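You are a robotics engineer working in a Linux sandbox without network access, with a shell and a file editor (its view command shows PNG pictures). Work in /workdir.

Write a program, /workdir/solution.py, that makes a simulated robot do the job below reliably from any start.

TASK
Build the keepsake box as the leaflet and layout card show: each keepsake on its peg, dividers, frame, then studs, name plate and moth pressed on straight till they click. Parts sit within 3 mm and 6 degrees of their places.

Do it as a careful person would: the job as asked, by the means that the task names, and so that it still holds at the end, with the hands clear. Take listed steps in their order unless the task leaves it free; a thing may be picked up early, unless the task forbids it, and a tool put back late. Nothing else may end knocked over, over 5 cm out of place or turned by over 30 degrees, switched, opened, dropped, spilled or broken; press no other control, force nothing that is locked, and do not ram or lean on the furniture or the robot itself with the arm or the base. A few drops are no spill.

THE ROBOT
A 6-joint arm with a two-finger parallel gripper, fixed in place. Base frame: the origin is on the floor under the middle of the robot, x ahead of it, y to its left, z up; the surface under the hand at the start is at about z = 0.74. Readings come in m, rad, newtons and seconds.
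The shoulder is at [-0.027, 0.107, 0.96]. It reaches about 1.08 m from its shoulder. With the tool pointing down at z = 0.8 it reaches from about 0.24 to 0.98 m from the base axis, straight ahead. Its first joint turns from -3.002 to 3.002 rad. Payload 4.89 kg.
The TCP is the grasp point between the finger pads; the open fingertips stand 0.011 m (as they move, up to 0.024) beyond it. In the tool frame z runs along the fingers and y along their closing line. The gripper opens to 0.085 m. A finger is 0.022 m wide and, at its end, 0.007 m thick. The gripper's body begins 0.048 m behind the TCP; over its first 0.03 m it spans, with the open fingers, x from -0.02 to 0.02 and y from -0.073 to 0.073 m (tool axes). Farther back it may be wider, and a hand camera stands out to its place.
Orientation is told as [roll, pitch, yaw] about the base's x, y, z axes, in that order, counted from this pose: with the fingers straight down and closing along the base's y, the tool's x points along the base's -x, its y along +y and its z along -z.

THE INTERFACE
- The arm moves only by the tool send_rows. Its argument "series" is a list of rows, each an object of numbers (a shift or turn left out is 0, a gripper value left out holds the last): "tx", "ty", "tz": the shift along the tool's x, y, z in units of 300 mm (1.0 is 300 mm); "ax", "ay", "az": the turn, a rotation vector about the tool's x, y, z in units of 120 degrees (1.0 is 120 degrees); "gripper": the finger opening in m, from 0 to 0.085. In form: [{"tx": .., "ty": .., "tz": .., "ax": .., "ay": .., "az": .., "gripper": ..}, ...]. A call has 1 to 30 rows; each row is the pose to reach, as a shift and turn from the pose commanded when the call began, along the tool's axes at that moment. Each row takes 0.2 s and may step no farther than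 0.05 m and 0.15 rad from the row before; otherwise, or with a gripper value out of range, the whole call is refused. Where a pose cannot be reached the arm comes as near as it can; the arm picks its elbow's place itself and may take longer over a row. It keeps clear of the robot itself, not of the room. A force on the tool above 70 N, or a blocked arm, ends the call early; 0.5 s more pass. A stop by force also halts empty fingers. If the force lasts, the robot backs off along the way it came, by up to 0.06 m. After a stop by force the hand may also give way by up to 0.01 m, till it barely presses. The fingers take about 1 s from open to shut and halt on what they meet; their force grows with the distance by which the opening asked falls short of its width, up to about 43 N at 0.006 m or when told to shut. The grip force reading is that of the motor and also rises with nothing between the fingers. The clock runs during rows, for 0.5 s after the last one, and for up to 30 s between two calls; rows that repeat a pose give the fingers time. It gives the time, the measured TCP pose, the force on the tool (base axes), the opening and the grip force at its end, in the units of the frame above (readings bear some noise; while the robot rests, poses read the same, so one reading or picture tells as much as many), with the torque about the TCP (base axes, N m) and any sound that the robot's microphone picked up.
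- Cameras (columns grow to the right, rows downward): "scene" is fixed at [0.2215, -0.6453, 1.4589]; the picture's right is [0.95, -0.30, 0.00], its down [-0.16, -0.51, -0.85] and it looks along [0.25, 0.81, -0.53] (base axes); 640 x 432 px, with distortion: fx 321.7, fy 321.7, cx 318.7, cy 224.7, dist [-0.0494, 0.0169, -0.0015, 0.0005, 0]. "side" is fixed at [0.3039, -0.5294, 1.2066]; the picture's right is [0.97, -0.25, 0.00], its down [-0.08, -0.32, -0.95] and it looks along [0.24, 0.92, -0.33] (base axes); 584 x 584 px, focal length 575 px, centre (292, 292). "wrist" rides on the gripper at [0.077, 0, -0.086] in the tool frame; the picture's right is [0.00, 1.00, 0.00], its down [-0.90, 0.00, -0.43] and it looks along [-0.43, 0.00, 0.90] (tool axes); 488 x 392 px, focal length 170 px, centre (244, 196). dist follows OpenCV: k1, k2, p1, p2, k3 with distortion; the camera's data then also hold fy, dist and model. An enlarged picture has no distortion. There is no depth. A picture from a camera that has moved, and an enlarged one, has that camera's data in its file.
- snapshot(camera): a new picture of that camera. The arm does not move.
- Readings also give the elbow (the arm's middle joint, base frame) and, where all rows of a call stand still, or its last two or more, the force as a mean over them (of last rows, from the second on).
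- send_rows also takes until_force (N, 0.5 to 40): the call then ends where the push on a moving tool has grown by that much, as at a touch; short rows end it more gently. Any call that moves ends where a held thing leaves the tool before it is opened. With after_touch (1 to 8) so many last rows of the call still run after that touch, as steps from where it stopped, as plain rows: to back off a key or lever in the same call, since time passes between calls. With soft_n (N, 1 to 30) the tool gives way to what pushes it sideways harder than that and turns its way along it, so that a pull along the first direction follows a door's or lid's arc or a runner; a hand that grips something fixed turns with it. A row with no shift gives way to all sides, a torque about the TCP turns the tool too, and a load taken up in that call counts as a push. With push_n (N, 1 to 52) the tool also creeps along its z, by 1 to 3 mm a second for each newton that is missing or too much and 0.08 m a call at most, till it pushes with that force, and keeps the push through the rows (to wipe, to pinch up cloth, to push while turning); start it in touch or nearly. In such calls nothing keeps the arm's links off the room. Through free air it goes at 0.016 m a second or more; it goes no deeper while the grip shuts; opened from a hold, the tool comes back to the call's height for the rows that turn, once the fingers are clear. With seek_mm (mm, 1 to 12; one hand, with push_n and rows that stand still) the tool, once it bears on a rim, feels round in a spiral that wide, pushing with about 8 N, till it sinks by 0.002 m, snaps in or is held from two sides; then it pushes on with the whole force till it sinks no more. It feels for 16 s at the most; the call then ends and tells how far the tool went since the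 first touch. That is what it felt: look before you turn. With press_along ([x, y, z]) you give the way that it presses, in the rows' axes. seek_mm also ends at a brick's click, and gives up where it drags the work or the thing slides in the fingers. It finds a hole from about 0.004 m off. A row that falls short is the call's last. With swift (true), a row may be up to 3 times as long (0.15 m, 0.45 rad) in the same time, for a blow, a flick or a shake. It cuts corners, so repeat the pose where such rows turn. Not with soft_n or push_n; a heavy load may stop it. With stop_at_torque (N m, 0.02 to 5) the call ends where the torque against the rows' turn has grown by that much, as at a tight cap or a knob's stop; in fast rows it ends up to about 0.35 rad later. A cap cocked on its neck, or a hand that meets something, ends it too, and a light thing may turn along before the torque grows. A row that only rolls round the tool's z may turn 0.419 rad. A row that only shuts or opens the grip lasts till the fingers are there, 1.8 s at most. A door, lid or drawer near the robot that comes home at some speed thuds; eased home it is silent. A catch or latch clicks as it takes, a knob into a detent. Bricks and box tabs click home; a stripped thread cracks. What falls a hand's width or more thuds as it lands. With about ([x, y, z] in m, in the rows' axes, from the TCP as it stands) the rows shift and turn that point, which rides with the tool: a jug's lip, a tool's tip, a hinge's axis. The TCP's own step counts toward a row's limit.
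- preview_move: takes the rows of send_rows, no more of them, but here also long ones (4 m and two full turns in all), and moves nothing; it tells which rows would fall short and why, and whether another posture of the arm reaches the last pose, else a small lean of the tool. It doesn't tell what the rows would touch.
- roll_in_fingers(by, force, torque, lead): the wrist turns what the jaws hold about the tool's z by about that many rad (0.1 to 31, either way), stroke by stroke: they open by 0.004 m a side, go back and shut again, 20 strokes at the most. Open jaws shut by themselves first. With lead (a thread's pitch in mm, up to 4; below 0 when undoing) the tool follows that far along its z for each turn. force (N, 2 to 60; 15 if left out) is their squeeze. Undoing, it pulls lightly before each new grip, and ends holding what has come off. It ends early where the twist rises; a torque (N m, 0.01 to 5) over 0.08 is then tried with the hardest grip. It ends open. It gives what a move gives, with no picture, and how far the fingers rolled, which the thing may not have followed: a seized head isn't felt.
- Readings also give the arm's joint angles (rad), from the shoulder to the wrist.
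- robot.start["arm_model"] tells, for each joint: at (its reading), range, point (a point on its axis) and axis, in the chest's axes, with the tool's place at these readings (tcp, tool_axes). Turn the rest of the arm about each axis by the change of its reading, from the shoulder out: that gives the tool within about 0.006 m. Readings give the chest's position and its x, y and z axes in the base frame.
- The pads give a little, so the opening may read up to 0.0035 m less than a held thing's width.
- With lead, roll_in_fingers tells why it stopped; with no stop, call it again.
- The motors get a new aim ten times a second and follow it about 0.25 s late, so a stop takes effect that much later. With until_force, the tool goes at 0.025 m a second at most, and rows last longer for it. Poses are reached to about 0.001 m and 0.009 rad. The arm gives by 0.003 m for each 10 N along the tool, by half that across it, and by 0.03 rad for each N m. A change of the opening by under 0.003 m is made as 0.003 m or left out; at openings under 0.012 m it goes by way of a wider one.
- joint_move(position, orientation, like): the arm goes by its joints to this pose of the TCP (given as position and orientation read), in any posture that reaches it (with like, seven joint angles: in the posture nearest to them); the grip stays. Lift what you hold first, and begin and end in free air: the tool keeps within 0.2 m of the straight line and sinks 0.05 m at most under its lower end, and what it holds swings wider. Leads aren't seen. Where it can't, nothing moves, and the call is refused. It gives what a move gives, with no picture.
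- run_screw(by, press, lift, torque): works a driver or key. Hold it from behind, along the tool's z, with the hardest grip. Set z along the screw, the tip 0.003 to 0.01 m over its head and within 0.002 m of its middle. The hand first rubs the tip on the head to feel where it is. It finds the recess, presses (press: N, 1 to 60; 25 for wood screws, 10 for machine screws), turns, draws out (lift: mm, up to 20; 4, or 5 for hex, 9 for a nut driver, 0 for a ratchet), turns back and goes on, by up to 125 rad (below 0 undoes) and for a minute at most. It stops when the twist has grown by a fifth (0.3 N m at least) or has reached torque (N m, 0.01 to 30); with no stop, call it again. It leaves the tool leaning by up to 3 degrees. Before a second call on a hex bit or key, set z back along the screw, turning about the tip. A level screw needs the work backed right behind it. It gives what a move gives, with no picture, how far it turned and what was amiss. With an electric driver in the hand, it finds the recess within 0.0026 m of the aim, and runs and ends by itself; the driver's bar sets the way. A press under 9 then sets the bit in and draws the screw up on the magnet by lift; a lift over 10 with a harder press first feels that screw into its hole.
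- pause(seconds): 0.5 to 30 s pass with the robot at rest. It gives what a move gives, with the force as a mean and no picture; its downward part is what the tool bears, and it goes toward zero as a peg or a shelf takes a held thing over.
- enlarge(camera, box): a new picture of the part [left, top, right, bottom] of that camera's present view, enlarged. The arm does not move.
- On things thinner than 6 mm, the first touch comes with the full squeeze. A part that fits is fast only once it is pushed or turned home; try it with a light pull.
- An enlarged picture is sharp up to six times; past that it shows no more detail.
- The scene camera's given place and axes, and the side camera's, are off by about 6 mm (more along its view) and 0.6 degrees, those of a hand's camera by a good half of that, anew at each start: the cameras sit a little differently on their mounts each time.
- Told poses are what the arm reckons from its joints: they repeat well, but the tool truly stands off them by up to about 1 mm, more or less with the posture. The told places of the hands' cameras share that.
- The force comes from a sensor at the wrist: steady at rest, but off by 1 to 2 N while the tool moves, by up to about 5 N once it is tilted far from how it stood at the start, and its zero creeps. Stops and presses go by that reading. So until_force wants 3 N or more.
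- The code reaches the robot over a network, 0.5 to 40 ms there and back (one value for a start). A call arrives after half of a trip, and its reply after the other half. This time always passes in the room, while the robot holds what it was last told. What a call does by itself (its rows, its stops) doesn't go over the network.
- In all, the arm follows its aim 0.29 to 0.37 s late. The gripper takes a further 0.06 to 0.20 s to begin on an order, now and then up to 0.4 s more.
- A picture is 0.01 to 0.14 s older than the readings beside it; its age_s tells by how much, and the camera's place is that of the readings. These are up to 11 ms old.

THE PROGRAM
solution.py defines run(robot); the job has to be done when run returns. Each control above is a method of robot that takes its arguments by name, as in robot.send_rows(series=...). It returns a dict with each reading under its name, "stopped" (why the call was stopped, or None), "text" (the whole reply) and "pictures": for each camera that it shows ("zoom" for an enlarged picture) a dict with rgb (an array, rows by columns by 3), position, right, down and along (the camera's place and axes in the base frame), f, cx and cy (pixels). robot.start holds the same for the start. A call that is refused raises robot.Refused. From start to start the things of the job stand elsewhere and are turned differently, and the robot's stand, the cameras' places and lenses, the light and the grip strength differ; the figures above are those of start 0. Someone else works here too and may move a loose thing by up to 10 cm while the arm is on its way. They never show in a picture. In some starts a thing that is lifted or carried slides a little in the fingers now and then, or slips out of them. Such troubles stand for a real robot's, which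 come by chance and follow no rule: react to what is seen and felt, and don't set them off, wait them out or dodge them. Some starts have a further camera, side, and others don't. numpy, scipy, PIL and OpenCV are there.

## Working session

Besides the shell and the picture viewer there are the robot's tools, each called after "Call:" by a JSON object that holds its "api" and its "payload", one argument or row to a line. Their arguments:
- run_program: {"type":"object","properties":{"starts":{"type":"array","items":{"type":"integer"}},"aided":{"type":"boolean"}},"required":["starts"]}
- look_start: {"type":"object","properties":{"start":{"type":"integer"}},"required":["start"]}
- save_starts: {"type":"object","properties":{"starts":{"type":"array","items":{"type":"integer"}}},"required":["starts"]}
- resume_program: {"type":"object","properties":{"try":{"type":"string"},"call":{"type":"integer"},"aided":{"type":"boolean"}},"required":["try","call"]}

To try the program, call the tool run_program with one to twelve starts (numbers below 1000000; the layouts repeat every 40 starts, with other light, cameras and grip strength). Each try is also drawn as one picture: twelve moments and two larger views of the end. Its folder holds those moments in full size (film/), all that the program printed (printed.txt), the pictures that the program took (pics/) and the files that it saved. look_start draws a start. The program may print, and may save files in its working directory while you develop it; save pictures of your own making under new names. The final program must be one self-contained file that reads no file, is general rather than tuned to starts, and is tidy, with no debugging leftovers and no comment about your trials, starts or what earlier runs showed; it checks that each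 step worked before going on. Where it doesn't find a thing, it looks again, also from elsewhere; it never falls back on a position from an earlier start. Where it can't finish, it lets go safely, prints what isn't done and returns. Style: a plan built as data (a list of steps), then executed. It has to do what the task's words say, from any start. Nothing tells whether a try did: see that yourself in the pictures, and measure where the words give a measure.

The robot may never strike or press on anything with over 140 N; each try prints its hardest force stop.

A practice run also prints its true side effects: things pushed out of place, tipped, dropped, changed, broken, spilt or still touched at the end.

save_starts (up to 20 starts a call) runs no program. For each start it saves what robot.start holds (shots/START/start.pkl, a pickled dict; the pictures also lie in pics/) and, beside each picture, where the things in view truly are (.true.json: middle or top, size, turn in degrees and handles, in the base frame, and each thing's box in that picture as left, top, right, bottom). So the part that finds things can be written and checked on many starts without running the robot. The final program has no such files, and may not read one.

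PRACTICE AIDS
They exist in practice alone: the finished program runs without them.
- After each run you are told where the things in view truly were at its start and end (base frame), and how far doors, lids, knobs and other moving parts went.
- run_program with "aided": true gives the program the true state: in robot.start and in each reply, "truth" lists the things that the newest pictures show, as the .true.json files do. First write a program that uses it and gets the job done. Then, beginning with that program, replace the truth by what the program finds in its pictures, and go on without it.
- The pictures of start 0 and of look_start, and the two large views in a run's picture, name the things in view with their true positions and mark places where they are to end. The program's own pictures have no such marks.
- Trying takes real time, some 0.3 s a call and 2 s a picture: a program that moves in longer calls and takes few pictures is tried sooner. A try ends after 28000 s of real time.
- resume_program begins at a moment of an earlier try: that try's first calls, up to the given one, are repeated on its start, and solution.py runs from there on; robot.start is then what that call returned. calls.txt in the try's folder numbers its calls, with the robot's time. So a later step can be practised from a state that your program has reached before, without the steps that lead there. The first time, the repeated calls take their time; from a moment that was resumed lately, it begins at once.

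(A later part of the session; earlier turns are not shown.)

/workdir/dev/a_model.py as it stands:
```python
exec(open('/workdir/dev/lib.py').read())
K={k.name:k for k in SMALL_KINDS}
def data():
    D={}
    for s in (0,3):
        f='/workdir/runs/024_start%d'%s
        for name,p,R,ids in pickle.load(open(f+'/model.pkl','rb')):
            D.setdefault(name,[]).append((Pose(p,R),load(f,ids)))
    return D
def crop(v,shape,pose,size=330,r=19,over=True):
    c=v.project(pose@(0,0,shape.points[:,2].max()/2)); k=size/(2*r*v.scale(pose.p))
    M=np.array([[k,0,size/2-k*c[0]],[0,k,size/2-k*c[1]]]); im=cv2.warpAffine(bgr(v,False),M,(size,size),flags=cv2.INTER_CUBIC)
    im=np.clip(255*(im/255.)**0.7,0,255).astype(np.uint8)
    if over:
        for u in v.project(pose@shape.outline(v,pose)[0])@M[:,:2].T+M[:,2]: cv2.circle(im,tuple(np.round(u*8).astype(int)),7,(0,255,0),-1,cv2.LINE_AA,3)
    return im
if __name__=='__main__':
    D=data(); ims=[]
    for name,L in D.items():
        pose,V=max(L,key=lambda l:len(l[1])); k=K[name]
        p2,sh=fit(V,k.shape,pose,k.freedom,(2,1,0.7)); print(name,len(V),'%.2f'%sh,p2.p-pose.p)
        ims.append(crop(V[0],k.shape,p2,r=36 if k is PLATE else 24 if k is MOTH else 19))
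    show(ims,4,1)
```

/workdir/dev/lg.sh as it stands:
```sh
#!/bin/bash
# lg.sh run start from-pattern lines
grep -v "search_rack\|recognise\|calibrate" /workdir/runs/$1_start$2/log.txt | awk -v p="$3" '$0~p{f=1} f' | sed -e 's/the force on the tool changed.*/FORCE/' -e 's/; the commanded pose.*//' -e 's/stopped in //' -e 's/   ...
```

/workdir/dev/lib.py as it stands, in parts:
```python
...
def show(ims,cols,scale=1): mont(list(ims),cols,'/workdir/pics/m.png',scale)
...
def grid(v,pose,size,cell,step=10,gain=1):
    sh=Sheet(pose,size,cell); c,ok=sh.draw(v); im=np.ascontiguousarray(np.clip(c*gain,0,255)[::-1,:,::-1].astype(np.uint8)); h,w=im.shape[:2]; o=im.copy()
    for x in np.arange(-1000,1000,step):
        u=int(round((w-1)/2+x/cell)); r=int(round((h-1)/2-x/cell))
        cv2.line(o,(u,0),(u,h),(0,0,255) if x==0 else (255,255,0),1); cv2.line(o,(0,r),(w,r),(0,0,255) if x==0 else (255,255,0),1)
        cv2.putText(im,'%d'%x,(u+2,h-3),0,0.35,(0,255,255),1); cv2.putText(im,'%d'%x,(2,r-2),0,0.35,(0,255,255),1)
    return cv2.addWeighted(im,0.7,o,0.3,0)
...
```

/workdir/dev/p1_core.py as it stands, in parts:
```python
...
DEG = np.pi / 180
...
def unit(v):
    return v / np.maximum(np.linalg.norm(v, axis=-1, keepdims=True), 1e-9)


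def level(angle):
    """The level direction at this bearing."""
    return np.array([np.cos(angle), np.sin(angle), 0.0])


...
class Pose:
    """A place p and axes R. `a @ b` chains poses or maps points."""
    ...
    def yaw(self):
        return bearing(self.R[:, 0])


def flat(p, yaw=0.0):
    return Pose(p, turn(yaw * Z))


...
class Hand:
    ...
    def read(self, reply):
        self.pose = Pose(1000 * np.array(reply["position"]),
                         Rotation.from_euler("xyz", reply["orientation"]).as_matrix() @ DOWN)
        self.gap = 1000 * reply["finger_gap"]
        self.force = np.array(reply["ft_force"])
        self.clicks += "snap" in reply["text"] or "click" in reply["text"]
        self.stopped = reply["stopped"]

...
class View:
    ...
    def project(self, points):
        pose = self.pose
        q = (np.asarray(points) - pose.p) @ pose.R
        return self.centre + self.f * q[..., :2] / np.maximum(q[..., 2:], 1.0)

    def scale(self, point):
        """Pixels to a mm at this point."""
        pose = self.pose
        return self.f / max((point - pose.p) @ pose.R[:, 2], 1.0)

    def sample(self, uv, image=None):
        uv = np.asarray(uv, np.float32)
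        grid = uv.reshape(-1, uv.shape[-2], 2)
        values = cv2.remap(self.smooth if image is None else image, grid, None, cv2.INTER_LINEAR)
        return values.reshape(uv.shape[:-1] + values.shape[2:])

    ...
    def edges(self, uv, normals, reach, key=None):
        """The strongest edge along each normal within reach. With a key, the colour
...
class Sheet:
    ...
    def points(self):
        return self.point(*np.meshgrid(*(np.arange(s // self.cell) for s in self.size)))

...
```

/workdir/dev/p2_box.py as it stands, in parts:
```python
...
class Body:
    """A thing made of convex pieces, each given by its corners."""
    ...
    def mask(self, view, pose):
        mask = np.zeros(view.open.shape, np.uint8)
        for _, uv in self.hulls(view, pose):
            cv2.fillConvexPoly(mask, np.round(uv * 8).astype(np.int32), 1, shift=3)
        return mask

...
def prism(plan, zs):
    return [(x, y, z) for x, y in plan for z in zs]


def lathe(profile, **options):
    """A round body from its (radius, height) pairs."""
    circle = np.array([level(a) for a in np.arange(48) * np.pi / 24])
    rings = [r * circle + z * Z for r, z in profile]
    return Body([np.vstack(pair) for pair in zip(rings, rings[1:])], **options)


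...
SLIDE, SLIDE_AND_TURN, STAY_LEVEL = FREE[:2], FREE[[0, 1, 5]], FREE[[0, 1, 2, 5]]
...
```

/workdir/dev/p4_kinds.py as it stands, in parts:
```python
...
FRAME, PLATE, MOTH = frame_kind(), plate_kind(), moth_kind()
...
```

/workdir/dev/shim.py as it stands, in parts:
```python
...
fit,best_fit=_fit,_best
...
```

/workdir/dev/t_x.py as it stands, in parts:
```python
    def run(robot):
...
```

View /workdir/pics/m.png

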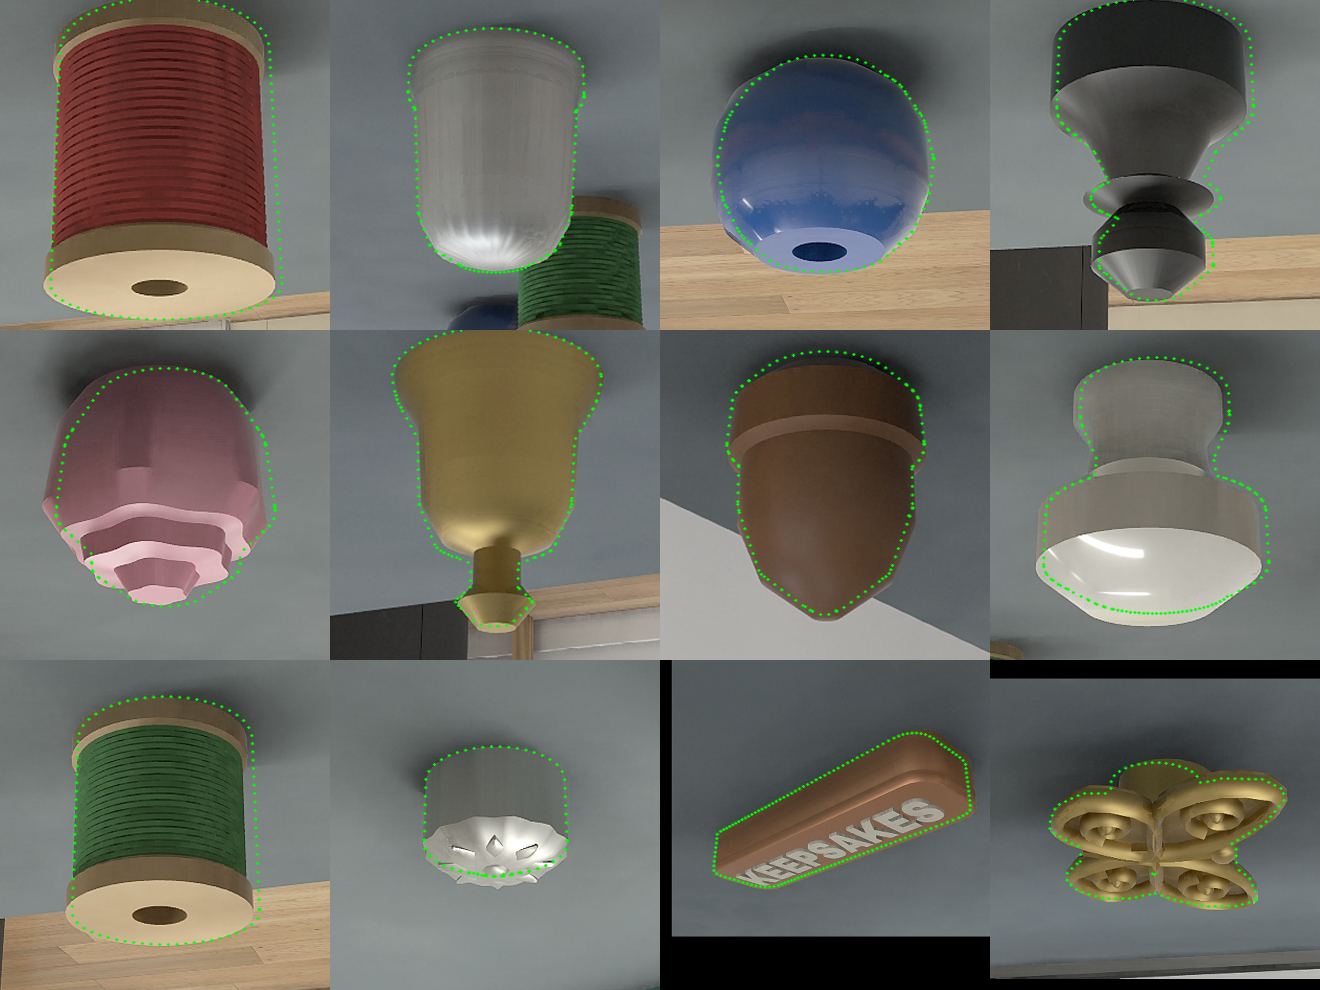

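```bash
cd /workdir && cat > dev/a_model2.py <<'EOF'
exec(open('/workdir/dev/a_model.py').read().split("if __name__")[0])
from scipy.optimize import least_squares
def outline_idx(shape,view,pose):
    I,J,T,N=[],[],[],[]; off=0
    for piece in shape.pieces:
        uv=view.project(pose@piece).astype(np.float32); ring=cv2.convexHull(uv,returnPoints=False)[:,0]; u=uv[ring]
        sides=np.roll(u,-1,0)-u; run=np.r_[0,np.cumsum(np.linalg.norm(sides,axis=1))]; at=np.arange(0,run[-1],0.7*view.scale(pose.p))
        i=np.searchsorted(run,at,'right')-1; T.append((at-run[i])/(run[i+1]-run[i])); I.append(off+ring[i]); J.append(off+np.roll(ring,-1)[i]); N.append(unit(sides[i])[:,::-1]*(1,-1)); off+=len(piece)
    I,J,T,N=np.concatenate(I),np.concatenate(J),np.concatenate(T)[:,None],np.vstack(N)
    P=shape.points[I]*(1-T)+shape.points[J]*T
    o=view.sample(view.project(pose@P)+1.6*N,shape.mask(view,pose))==0
    return I[o],J[o],T[o],N[o],P[o]
def refine(make,x0,L,sig,reaches=(1.5,1.2,1,0.8,0.6,0.5),turns=False):
    x0=np.array(x0,float); x=x0.copy(); V=[(v,pose,g) for g,(pose,vs) in enumerate(L) for v in vs]; sh=np.zeros((len(V),3)); yaw=np.zeros(len(L))
    P=lambda k,sh,yaw:(V[k][1]@flat((0,0,0),yaw[V[k][2]]/50))+sh[k]
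    for reach in reaches:
        s=make(x); M=[]
        for k,(v,pose,g) in enumerate(V):
            I,J,T,N,Q=outline_idx(s,v,P(k,sh,yaw)); e,seen,good=v.edges(v.project(P(k,sh,yaw)@Q),N,max(1.5,reach*v.scale(pose.p)),s.key); M.append((I[good],J[good],T[good],N[good],e[good],seen.sum()))
        def res(a):
            xx=a[:len(x)]; ss=a[len(x):len(x)+sh.size].reshape(-1,3); yy=a[len(x)+sh.size:]; pts=make(xx).points
            r=[((e-V[k][0].project(P(k,ss,yy)@(pts[I]*(1-T)+pts[J]*T)))*N).sum(1)/V[k][0].scale(V[k][1].p) for k,(I,J,T,N,e,_) in enumerate(M)]
            r=np.concatenate(r); c=reach/4; res.r=r
            return np.r_[np.sign(r)*c*np.sqrt(np.log1p((r/c)**2))/0.3,(xx-x0)/sig,ss.ravel()/0.6,yy/(1 if turns else 1e-2)]
        a=least_squares(res,np.r_[x,sh.ravel(),yaw],max_nfev=6).x; res(a)
        x=a[:len(x)]; sh=a[len(x):len(x)+sh.size].reshape(-1,3); yaw=a[len(x)+sh.size:]
    return x,[P(k,sh,yaw) for k in range(len(V))],V,(np.abs(res.r)<0.3).sum()/sum(m[5] for m in M)
PR={'reel':[(12,0),(12,3),(11.2,3.2),(11.2,24.8),(12,25),(12,28)],
'thimble':[(10,0),(10,3),(9.2,3.6),(8.3,17),(7,20.5),(4,22.5),(0,23)],
'bead':[(7,0),(9.7,2.5),(11.6,6),(12.2,10),(11.6,14),(9.7,17.5),(7,20)],
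'pawn':[(11,0),(11,8),(7,12),(4.8,17),(7,18.5),(3.5,20.5),(6,23.5),(6,26),(2.5,29)],
'flower':[(8,0),(11,4),(11.5,11),(12.3,13),(12.3,15),(9,15.2),(9,18.5),(4.5,19),(3.5,22)],
'bell':[(12,0),(11.5,2),(8.8,7),(8.3,15),(6.5,19.5),(2.5,21.5),(2.5,25.5),(4,27),(2,29)],
'acorn':[(8,0),(10.7,3),(11,8),(9.6,9),(9.8,15),(7,22),(1.5,27)],
'pull':[(8.5,0),(8.5,3),(6.5,8),(7,12),(12,15),(12,21),(8,24.5),(0,25)],
'bobbin':[(10,0),(10,3),(9.2,3.2),(9.2,17.8),(10,18),(10,21)],
'stud':[(8,0),(8,9),(5,10.5),(0,11)]}
if __name__=='__main__':
    D=data(); ims=[]
    for name,pr in PR.items():
        x0=np.array(pr).ravel(); sig=np.full(len(x0),1.0); sig[1]=0.01
        mk=lambda x:lathe(x.reshape(-1,2))
        x,Ps,V,sh=refine(mk,x0,D[name],sig); print(name,'%.2f'%sh,[tuple(map(float,np.round(p,1))) for p in x.reshape(-1,2)])
        ims.append(crop(V[0][0],mk(x),Ps[0],size=290))
    show(ims,5,1)
EOF
time python3 dev/a_model2.py
```

```text
reel 0.96 [(12.0, -0.0), (12.1, 2.3), (11.4, 3.2), (11.4, 24.5), (12.0, 25.6), (12.0, 28.1)]
thimble 0.89 [(10.0, -0.0), (10.1, 1.9), (9.3, 3.7), (8.1, 18.0), (6.2, 21.4), (4.8, 22.1), (0.0, 23.0)]
bead 0.92 [(7.0, 0.0), (10.5, 3.0), (11.9, 6.8), (12.0, 10.4), (11.9, 13.4), (10.5, 17.1), (7.0, 20.1)]
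pawn 0.92 [(10.8, 0.0), (11.0, 7.9), (7.0, 11.0), (4.0, 16.9), (7.0, 18.6), (3.7, 20.4), (5.9, 22.9), (6.0, 26.1), (2.5, 29.1)]
flower 0.61 [(9.1, -0.0), (11.4, 3.7), (11.7, 10.7), (11.8, 13.8), (11.5, 15.8), (8.7, 15.1), (7.8, 19.9), (5.0, 19.3), (3.2, 22.8)]
bell 0.93 [(12.0, 0.0), (11.8, 1.5), (9.0, 6.2), (8.3, 14.9), (6.1, 19.1), (2.5, 20.7), (2.6, 24.1), (4.0, 26.1), (2.0, 28.6)]
acorn 0.91 [(7.3, -0.0), (10.4, 2.6), (11.1, 8.7), (9.5, 9.0), (9.6, 16.6), (7.1, 22.6), (1.6, 26.8)]
pull 0.95 [(8.5, 0.0), (8.5, 3.0), (6.5, 6.1), (6.9, 12.0), (12.0, 14.9), (12.0, 21.0), (7.1, 25.0), (-0.0, 25.0)]
bobbin 0.96 [(10.0, -0.0), (10.1, 2.4), (9.4, 3.0), (9.4, 17.6), (10.0, 18.6), (10.0, 21.1)]
stud 0.81 [(8.0, 0.0), (8.0, 8.7), (6.3, 10.2), (-0.0, 11.0)]
real	0m15.519s
user	0m29.275s
sys	0m0.203s
```

View /workdir/pics/m.png

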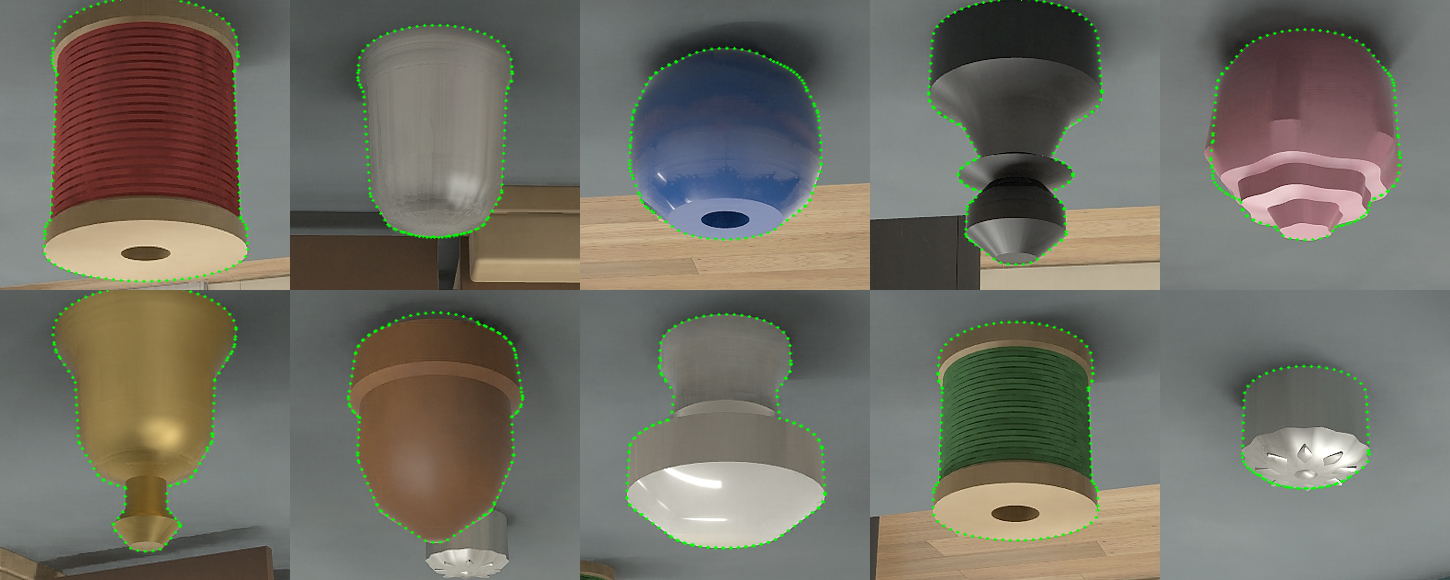

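```bash
cd /workdir && for s in 0 1; do dev/lg.sh 023 $s "STEP flower" 40 | grep "held\|lower ->\|PEG\|FLOWER" | grep -v "^.*fit v.*measure<confirm" | cut -c1-100 | head -15; done; cat > /tmp/a.py <<'EOF'
exec(open('/workdir/dev/a_model.py').read().split("if __name__")[0])
D=data(); ims=[]
pose,V=D['flower'][0]; ims.append(grid(V[-1],pose@Pose((0,0,15)),(32,32),0.1,step=5,gain=1.3))
for pose,V in D['moth']:
    for v in V: ims.append(crop(v,MOTH.shape,pose,r=24,size=320))
pose,V=D['moth'][1]; ims.append(grid(V[-1],pose@Pose((0,0,11)),(48,48),0.15,step=5,gain=1.3))
show(ims,4,1)
EOF
python3 /tmp/a.py
```

```text
[162|204] fit v69 measure<pick FLOWER share 0.70 d(tool) [0.27 0.08 0. ] dyaw 0.00 
[162|204] fit v69 measure<pick FLOWER share 0.76 d(tool) [0.26 0.07 0. ] dyaw 0.00 
[167|211] fit v70 measure<pick FLOWER share 0.63 d(tool) [ 0.61 0.15 -0. ] dyaw 0.00 
[167|211] fit v70 measure<pick FLOWER share 0.63 d(tool) [ 0.61 0.13 -0. ] dyaw 0.00 
[169|212] fit v71 measure<pick FLOWER share 0.57 d(tool) [-0.02 -0.07 -0. ] dyaw 0.00 up 0.3
[169|212] fit v71 measure<pick FLOWER share 0.65 d(tool) [-0.01 -0.09 -0. ] dyaw 0.00 up 0.3
[170|214] held gap 23.7 [ 0.61 -0.09 24.9 ] nominal [ 0. 0. 25.]
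[173|219] fit v72 check_hold<aim_at_tip FLOWER share 0.67 d(tool) [-0. 0. -0.86] dyaw 0.00 
[174|219] fit v73 aim_at_tip<thread_on PEG share 0.91 d(tool) [-0.61 0.09 0. ] dyaw 0.00 
[177|223] lower -> 7.3
[179|226] lower -> 7.8
[181|228] lower -> 8.7
[183|230] lower -> 8.1
[185|233] lower -> 7.6
[198|255] fit v77 measure<pick FLOWER share 0.74 d(tool) [ 0.49 0.29 -0. ] dyaw 0.00 
[160|204] fit v69 measure<pick FLOWER share 0.55 d(tool) [ 0.7 0.35 -0. ] dyaw 0.00 
[160|204] fit v69 measure<pick FLOWER share 0.64 d(tool) [ 0.72 0.32 -0. ] dyaw 0.00 
[165|210] fit v70 measure<pick FLOWER share 0.55 d(tool) [-0.16 0.35 0. ] dyaw 0.00 
[165|210] fit v70 measure<pick FLOWER share 0.59 d(tool) [0.18 0.11 0. ] dyaw 0.00 
[167|212] fit v71 measure<pick FLOWER share 0.49 d(tool) [-0.56 -0.36 -0. ] dyaw 0.00 
[167|212] fit v71 measure<pick FLOWER share 0.60 d(tool) [-0.15 -0.06 -0. ] dyaw 0.00 
[168|213] held gap 23.1 [ 0.04 -0.06 24.85] nominal [ 0. 0. 25.]
[171|219] fit v72 check_hold<aim_at_tip FLOWER share 0.65 d(tool) [ 0. 0. -0.39] dyaw 0.00 
[172|219] fit v73 aim_at_tip<thread_on PEG share 0.94 d(tool) [0.46 0.43 0. ] dyaw 0.00 
[175|224] lower -> 7.9
[177|226] lower -> 7.6
[179|228] lower -> 8.1
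[181|231] lower -> 7.4
[183|233] lower -> 6.8
[197|257] fit v77 measure<pick FLOWER share 0.59 d(tool) [ 0.46 0.25 -0. ] dyaw 0.00 
```

View /workdir/pics/m.png

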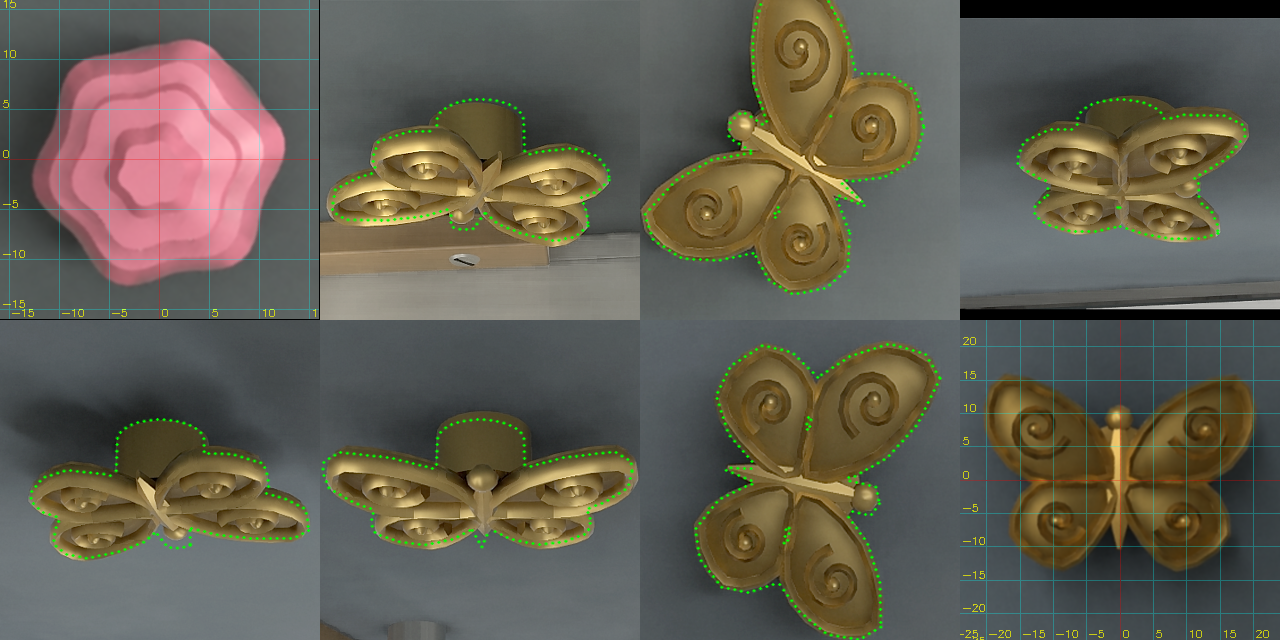

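```bash
cd /workdir && cat > /tmp/a.py <<'EOF'
exec(open('/workdir/dev/a_model2.py').read().split("if __name__")[0])
D=data(); ims=[]
def moth(x):
    fore=x[:18].reshape(-1,2); hind=x[18:34].reshape(-1,2); z0,z1,hr,hy,t0,t1,t2=x[34:]
    wings=[prism(w*(s,1),(z0,z1)) for w in (fore,hind) for s in (-1,1)]
    trunk=prism([(0,t0),(-1.8,0),(1.8,0),(-1.8,t1-1),(1.8,t1-1),(0,t1)],(9,t2))
    return Body(wings+[trunk,lathe([(hr,0),(hr,9)]).points+hy*Y])
fore = [(1, 0), (2.5, 7), (6, 11.1), (11, 14.1), (17.3, 15.7), (19.8, 13), (20, 8.1), (17.5, 3.4), (14, -0.4)]
hind = [(1, -1), (14, -0.4), (16.3, -4.4), (16.3, -8.4), (13, -12.1), (9, -13.4), (4.5, -10.9), (1.5, -6.9)]
x0=np.r_[np.ravel(fore),np.ravel(hind),9.5,11.5,6.7,1,-10.4,11.3,11.5]; sig=np.r_[np.full(34,0.3),np.full(7,2.)]
x,Ps,V,sh=refine(moth,x0,D['moth'],sig,turns=True); print(sh,np.round(x[:34].reshape(-1,2)-(0,x[37]),1).tolist(),x[34:])
ims+=[crop(V[k][0],moth(x),Ps[k],size=290,r=24) for k in (0,2,4)]
def plate(x):
    hx,hy,r,h,bz,b=x
    ring=lambda e,z:[(*(np.array((sx*(hx-r),sy*(hy-r)))+(r-e)*level(a)[:2]*(sx,sy)),z) for sx,sy,a in product((-1,1),(-1,1),np.linspace(0,np.pi/2,5))]
    return Body([ring(0,0)+ring(0,bz)+ring(b,h)])
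x,Ps,V,sh=refine(plate,[31.5,9.2,4.5,10.5,9.5,0.5],D['name plate'],np.full(6,1.5),turns=True); print(sh,x)
ims+=[crop(V[k][0],plate(x),Ps[k],size=290,r=36) for k in (0,2,3)]
pk=(x,Ps,V)
def flower(x):
    pr=x[:-1].reshape(-1,2); a=np.arange(48)*np.pi/24; circle=np.array([level(t) for t in a])
    rings=[circle*(r*(1+x[-1]*np.cos(6*a)*(z>1)))[:,None]+z*Z for r,z in pr]
    return Body([np.vstack(p) for p in zip(rings,rings[1:])])
L=[]
x0=np.r_[np.ravel([(9,0),(11.3,3.7),(11.5,11),(11.9,15),(8.5,15.5),(8.2,19.3),(4,19.5),(3.4,22.5)]),0.05]
for pose,vs in D['flower']:
    p,s=best_fit(vs[-1:],flower(x0),[pose@flat((0,0,0),a*DEG) for a in range(0,60,10)],SLIDE_AND_TURN,(1.5,1,0.7)); L.append((p,vs)); print(s)
x,Ps,V,sh=refine(flower,x0,L,np.r_[1,0.01,np.ones(len(x0)-3),0.03],turns=True); print(sh,np.round(x[:-1].reshape(-1,2),1).tolist(),x[-1])
ims+=[crop(V[k][0],flower(x),Ps[k],size=290) for k in (0,2,6)]
x,Ps,V=pk
for k in range(len(V)):
    if V[k][0].pose.p[2]>850: ims.append(grid(V[k][0],Ps[k]@Pose((0,0,x[3])),(64,24),0.1,step=5,gain=1.3)); 
cv2.imwrite('/tmp/pl.png',np.vstack(ims[9:])); show(ims[:9]+[cv2.resize(ims[9],(290,109))],5,1)
EOF
python3 /tmp/a.py
```

```text
Traceback (most recent call last):
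  File "/tmp/a.py", line 1, in <module>
    exec(open('/workdir/dev/a_model2.py').read().split("if __name__")[0])
    ~~~~^^^^^^^^^^^^^^^^^^^^^^^^^^^^^^^^^^^^^^^^^^^^^^^^^^^^^^^^^^^^^^^^^
  File "<string>", line 1
    exec(open('/workdir/dev/a_model.py').read().split("
                                                      ^
SyntaxError: unterminated string literal (detected at line 1)
```

View /workdir/pics/m.png

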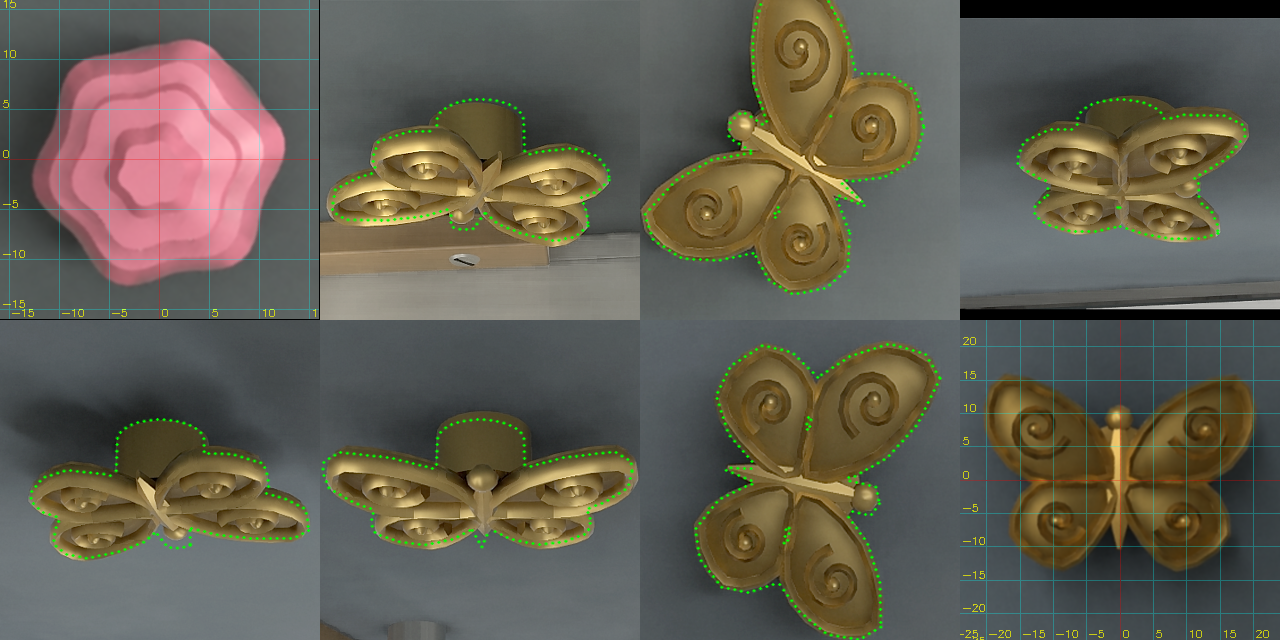

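View /tmp/pl.png

```text
The path /tmp/pl.png does not exist. Please provide a valid path.
```

```bash
cd /workdir && sed -i '1s/.*/__name__="m"; exec(open("\/workdir\/dev\/a_model.py").read())/' dev/a_model2.py && sed -i '1s/.*/exec(open("\/workdir\/dev\/a_model2.py").read())/' /tmp/a.py && python3 /tmp/a.py && python3 -c "
import cv2,numpy as np
a=cv2.imread('/workdir/pics/m.png'); b=cv2.imread('/tmp/pl.png')[:240]; c=np.zeros((240,a.shape[1],3),np.uint8); c[:,:b.shape[1]]=b; cv2.imwrite('/workdir/pics/m.png',np.vstack([a,c]))"
```

```text
0.7682291666666666 [[1.0, -1.5], [2.5, 5.5], [5.9, 9.6], [11.0, 12.8], [17.2, 14.5], [19.8, 11.5], [19.8, 6.7], [17.7, 1.7], [13.8, -1.8], [1.0, -2.4], [13.8, -2.0], [16.2, -6.0], [16.2, -9.8], [12.9, -13.5], [8.8, -15.0], [4.7, -12.3], [1.7, -8.2]] [  9.25  12.32   7.01   1.47 -10.22  11.32  11.87]
0.8234366789280084 [31.75  9.28  4.52 10.02  6.65  0.14]
0.9187817258883249
0.9132653061224489
0.7958315610378562 [[9.1, -0.0], [11.3, 4.4], [11.8, 10.6], [12.0, 14.5], [8.3, 15.5], [7.6, 20.0], [4.6, 19.8], [3.1, 23.0]] 0.06580305828318399
```

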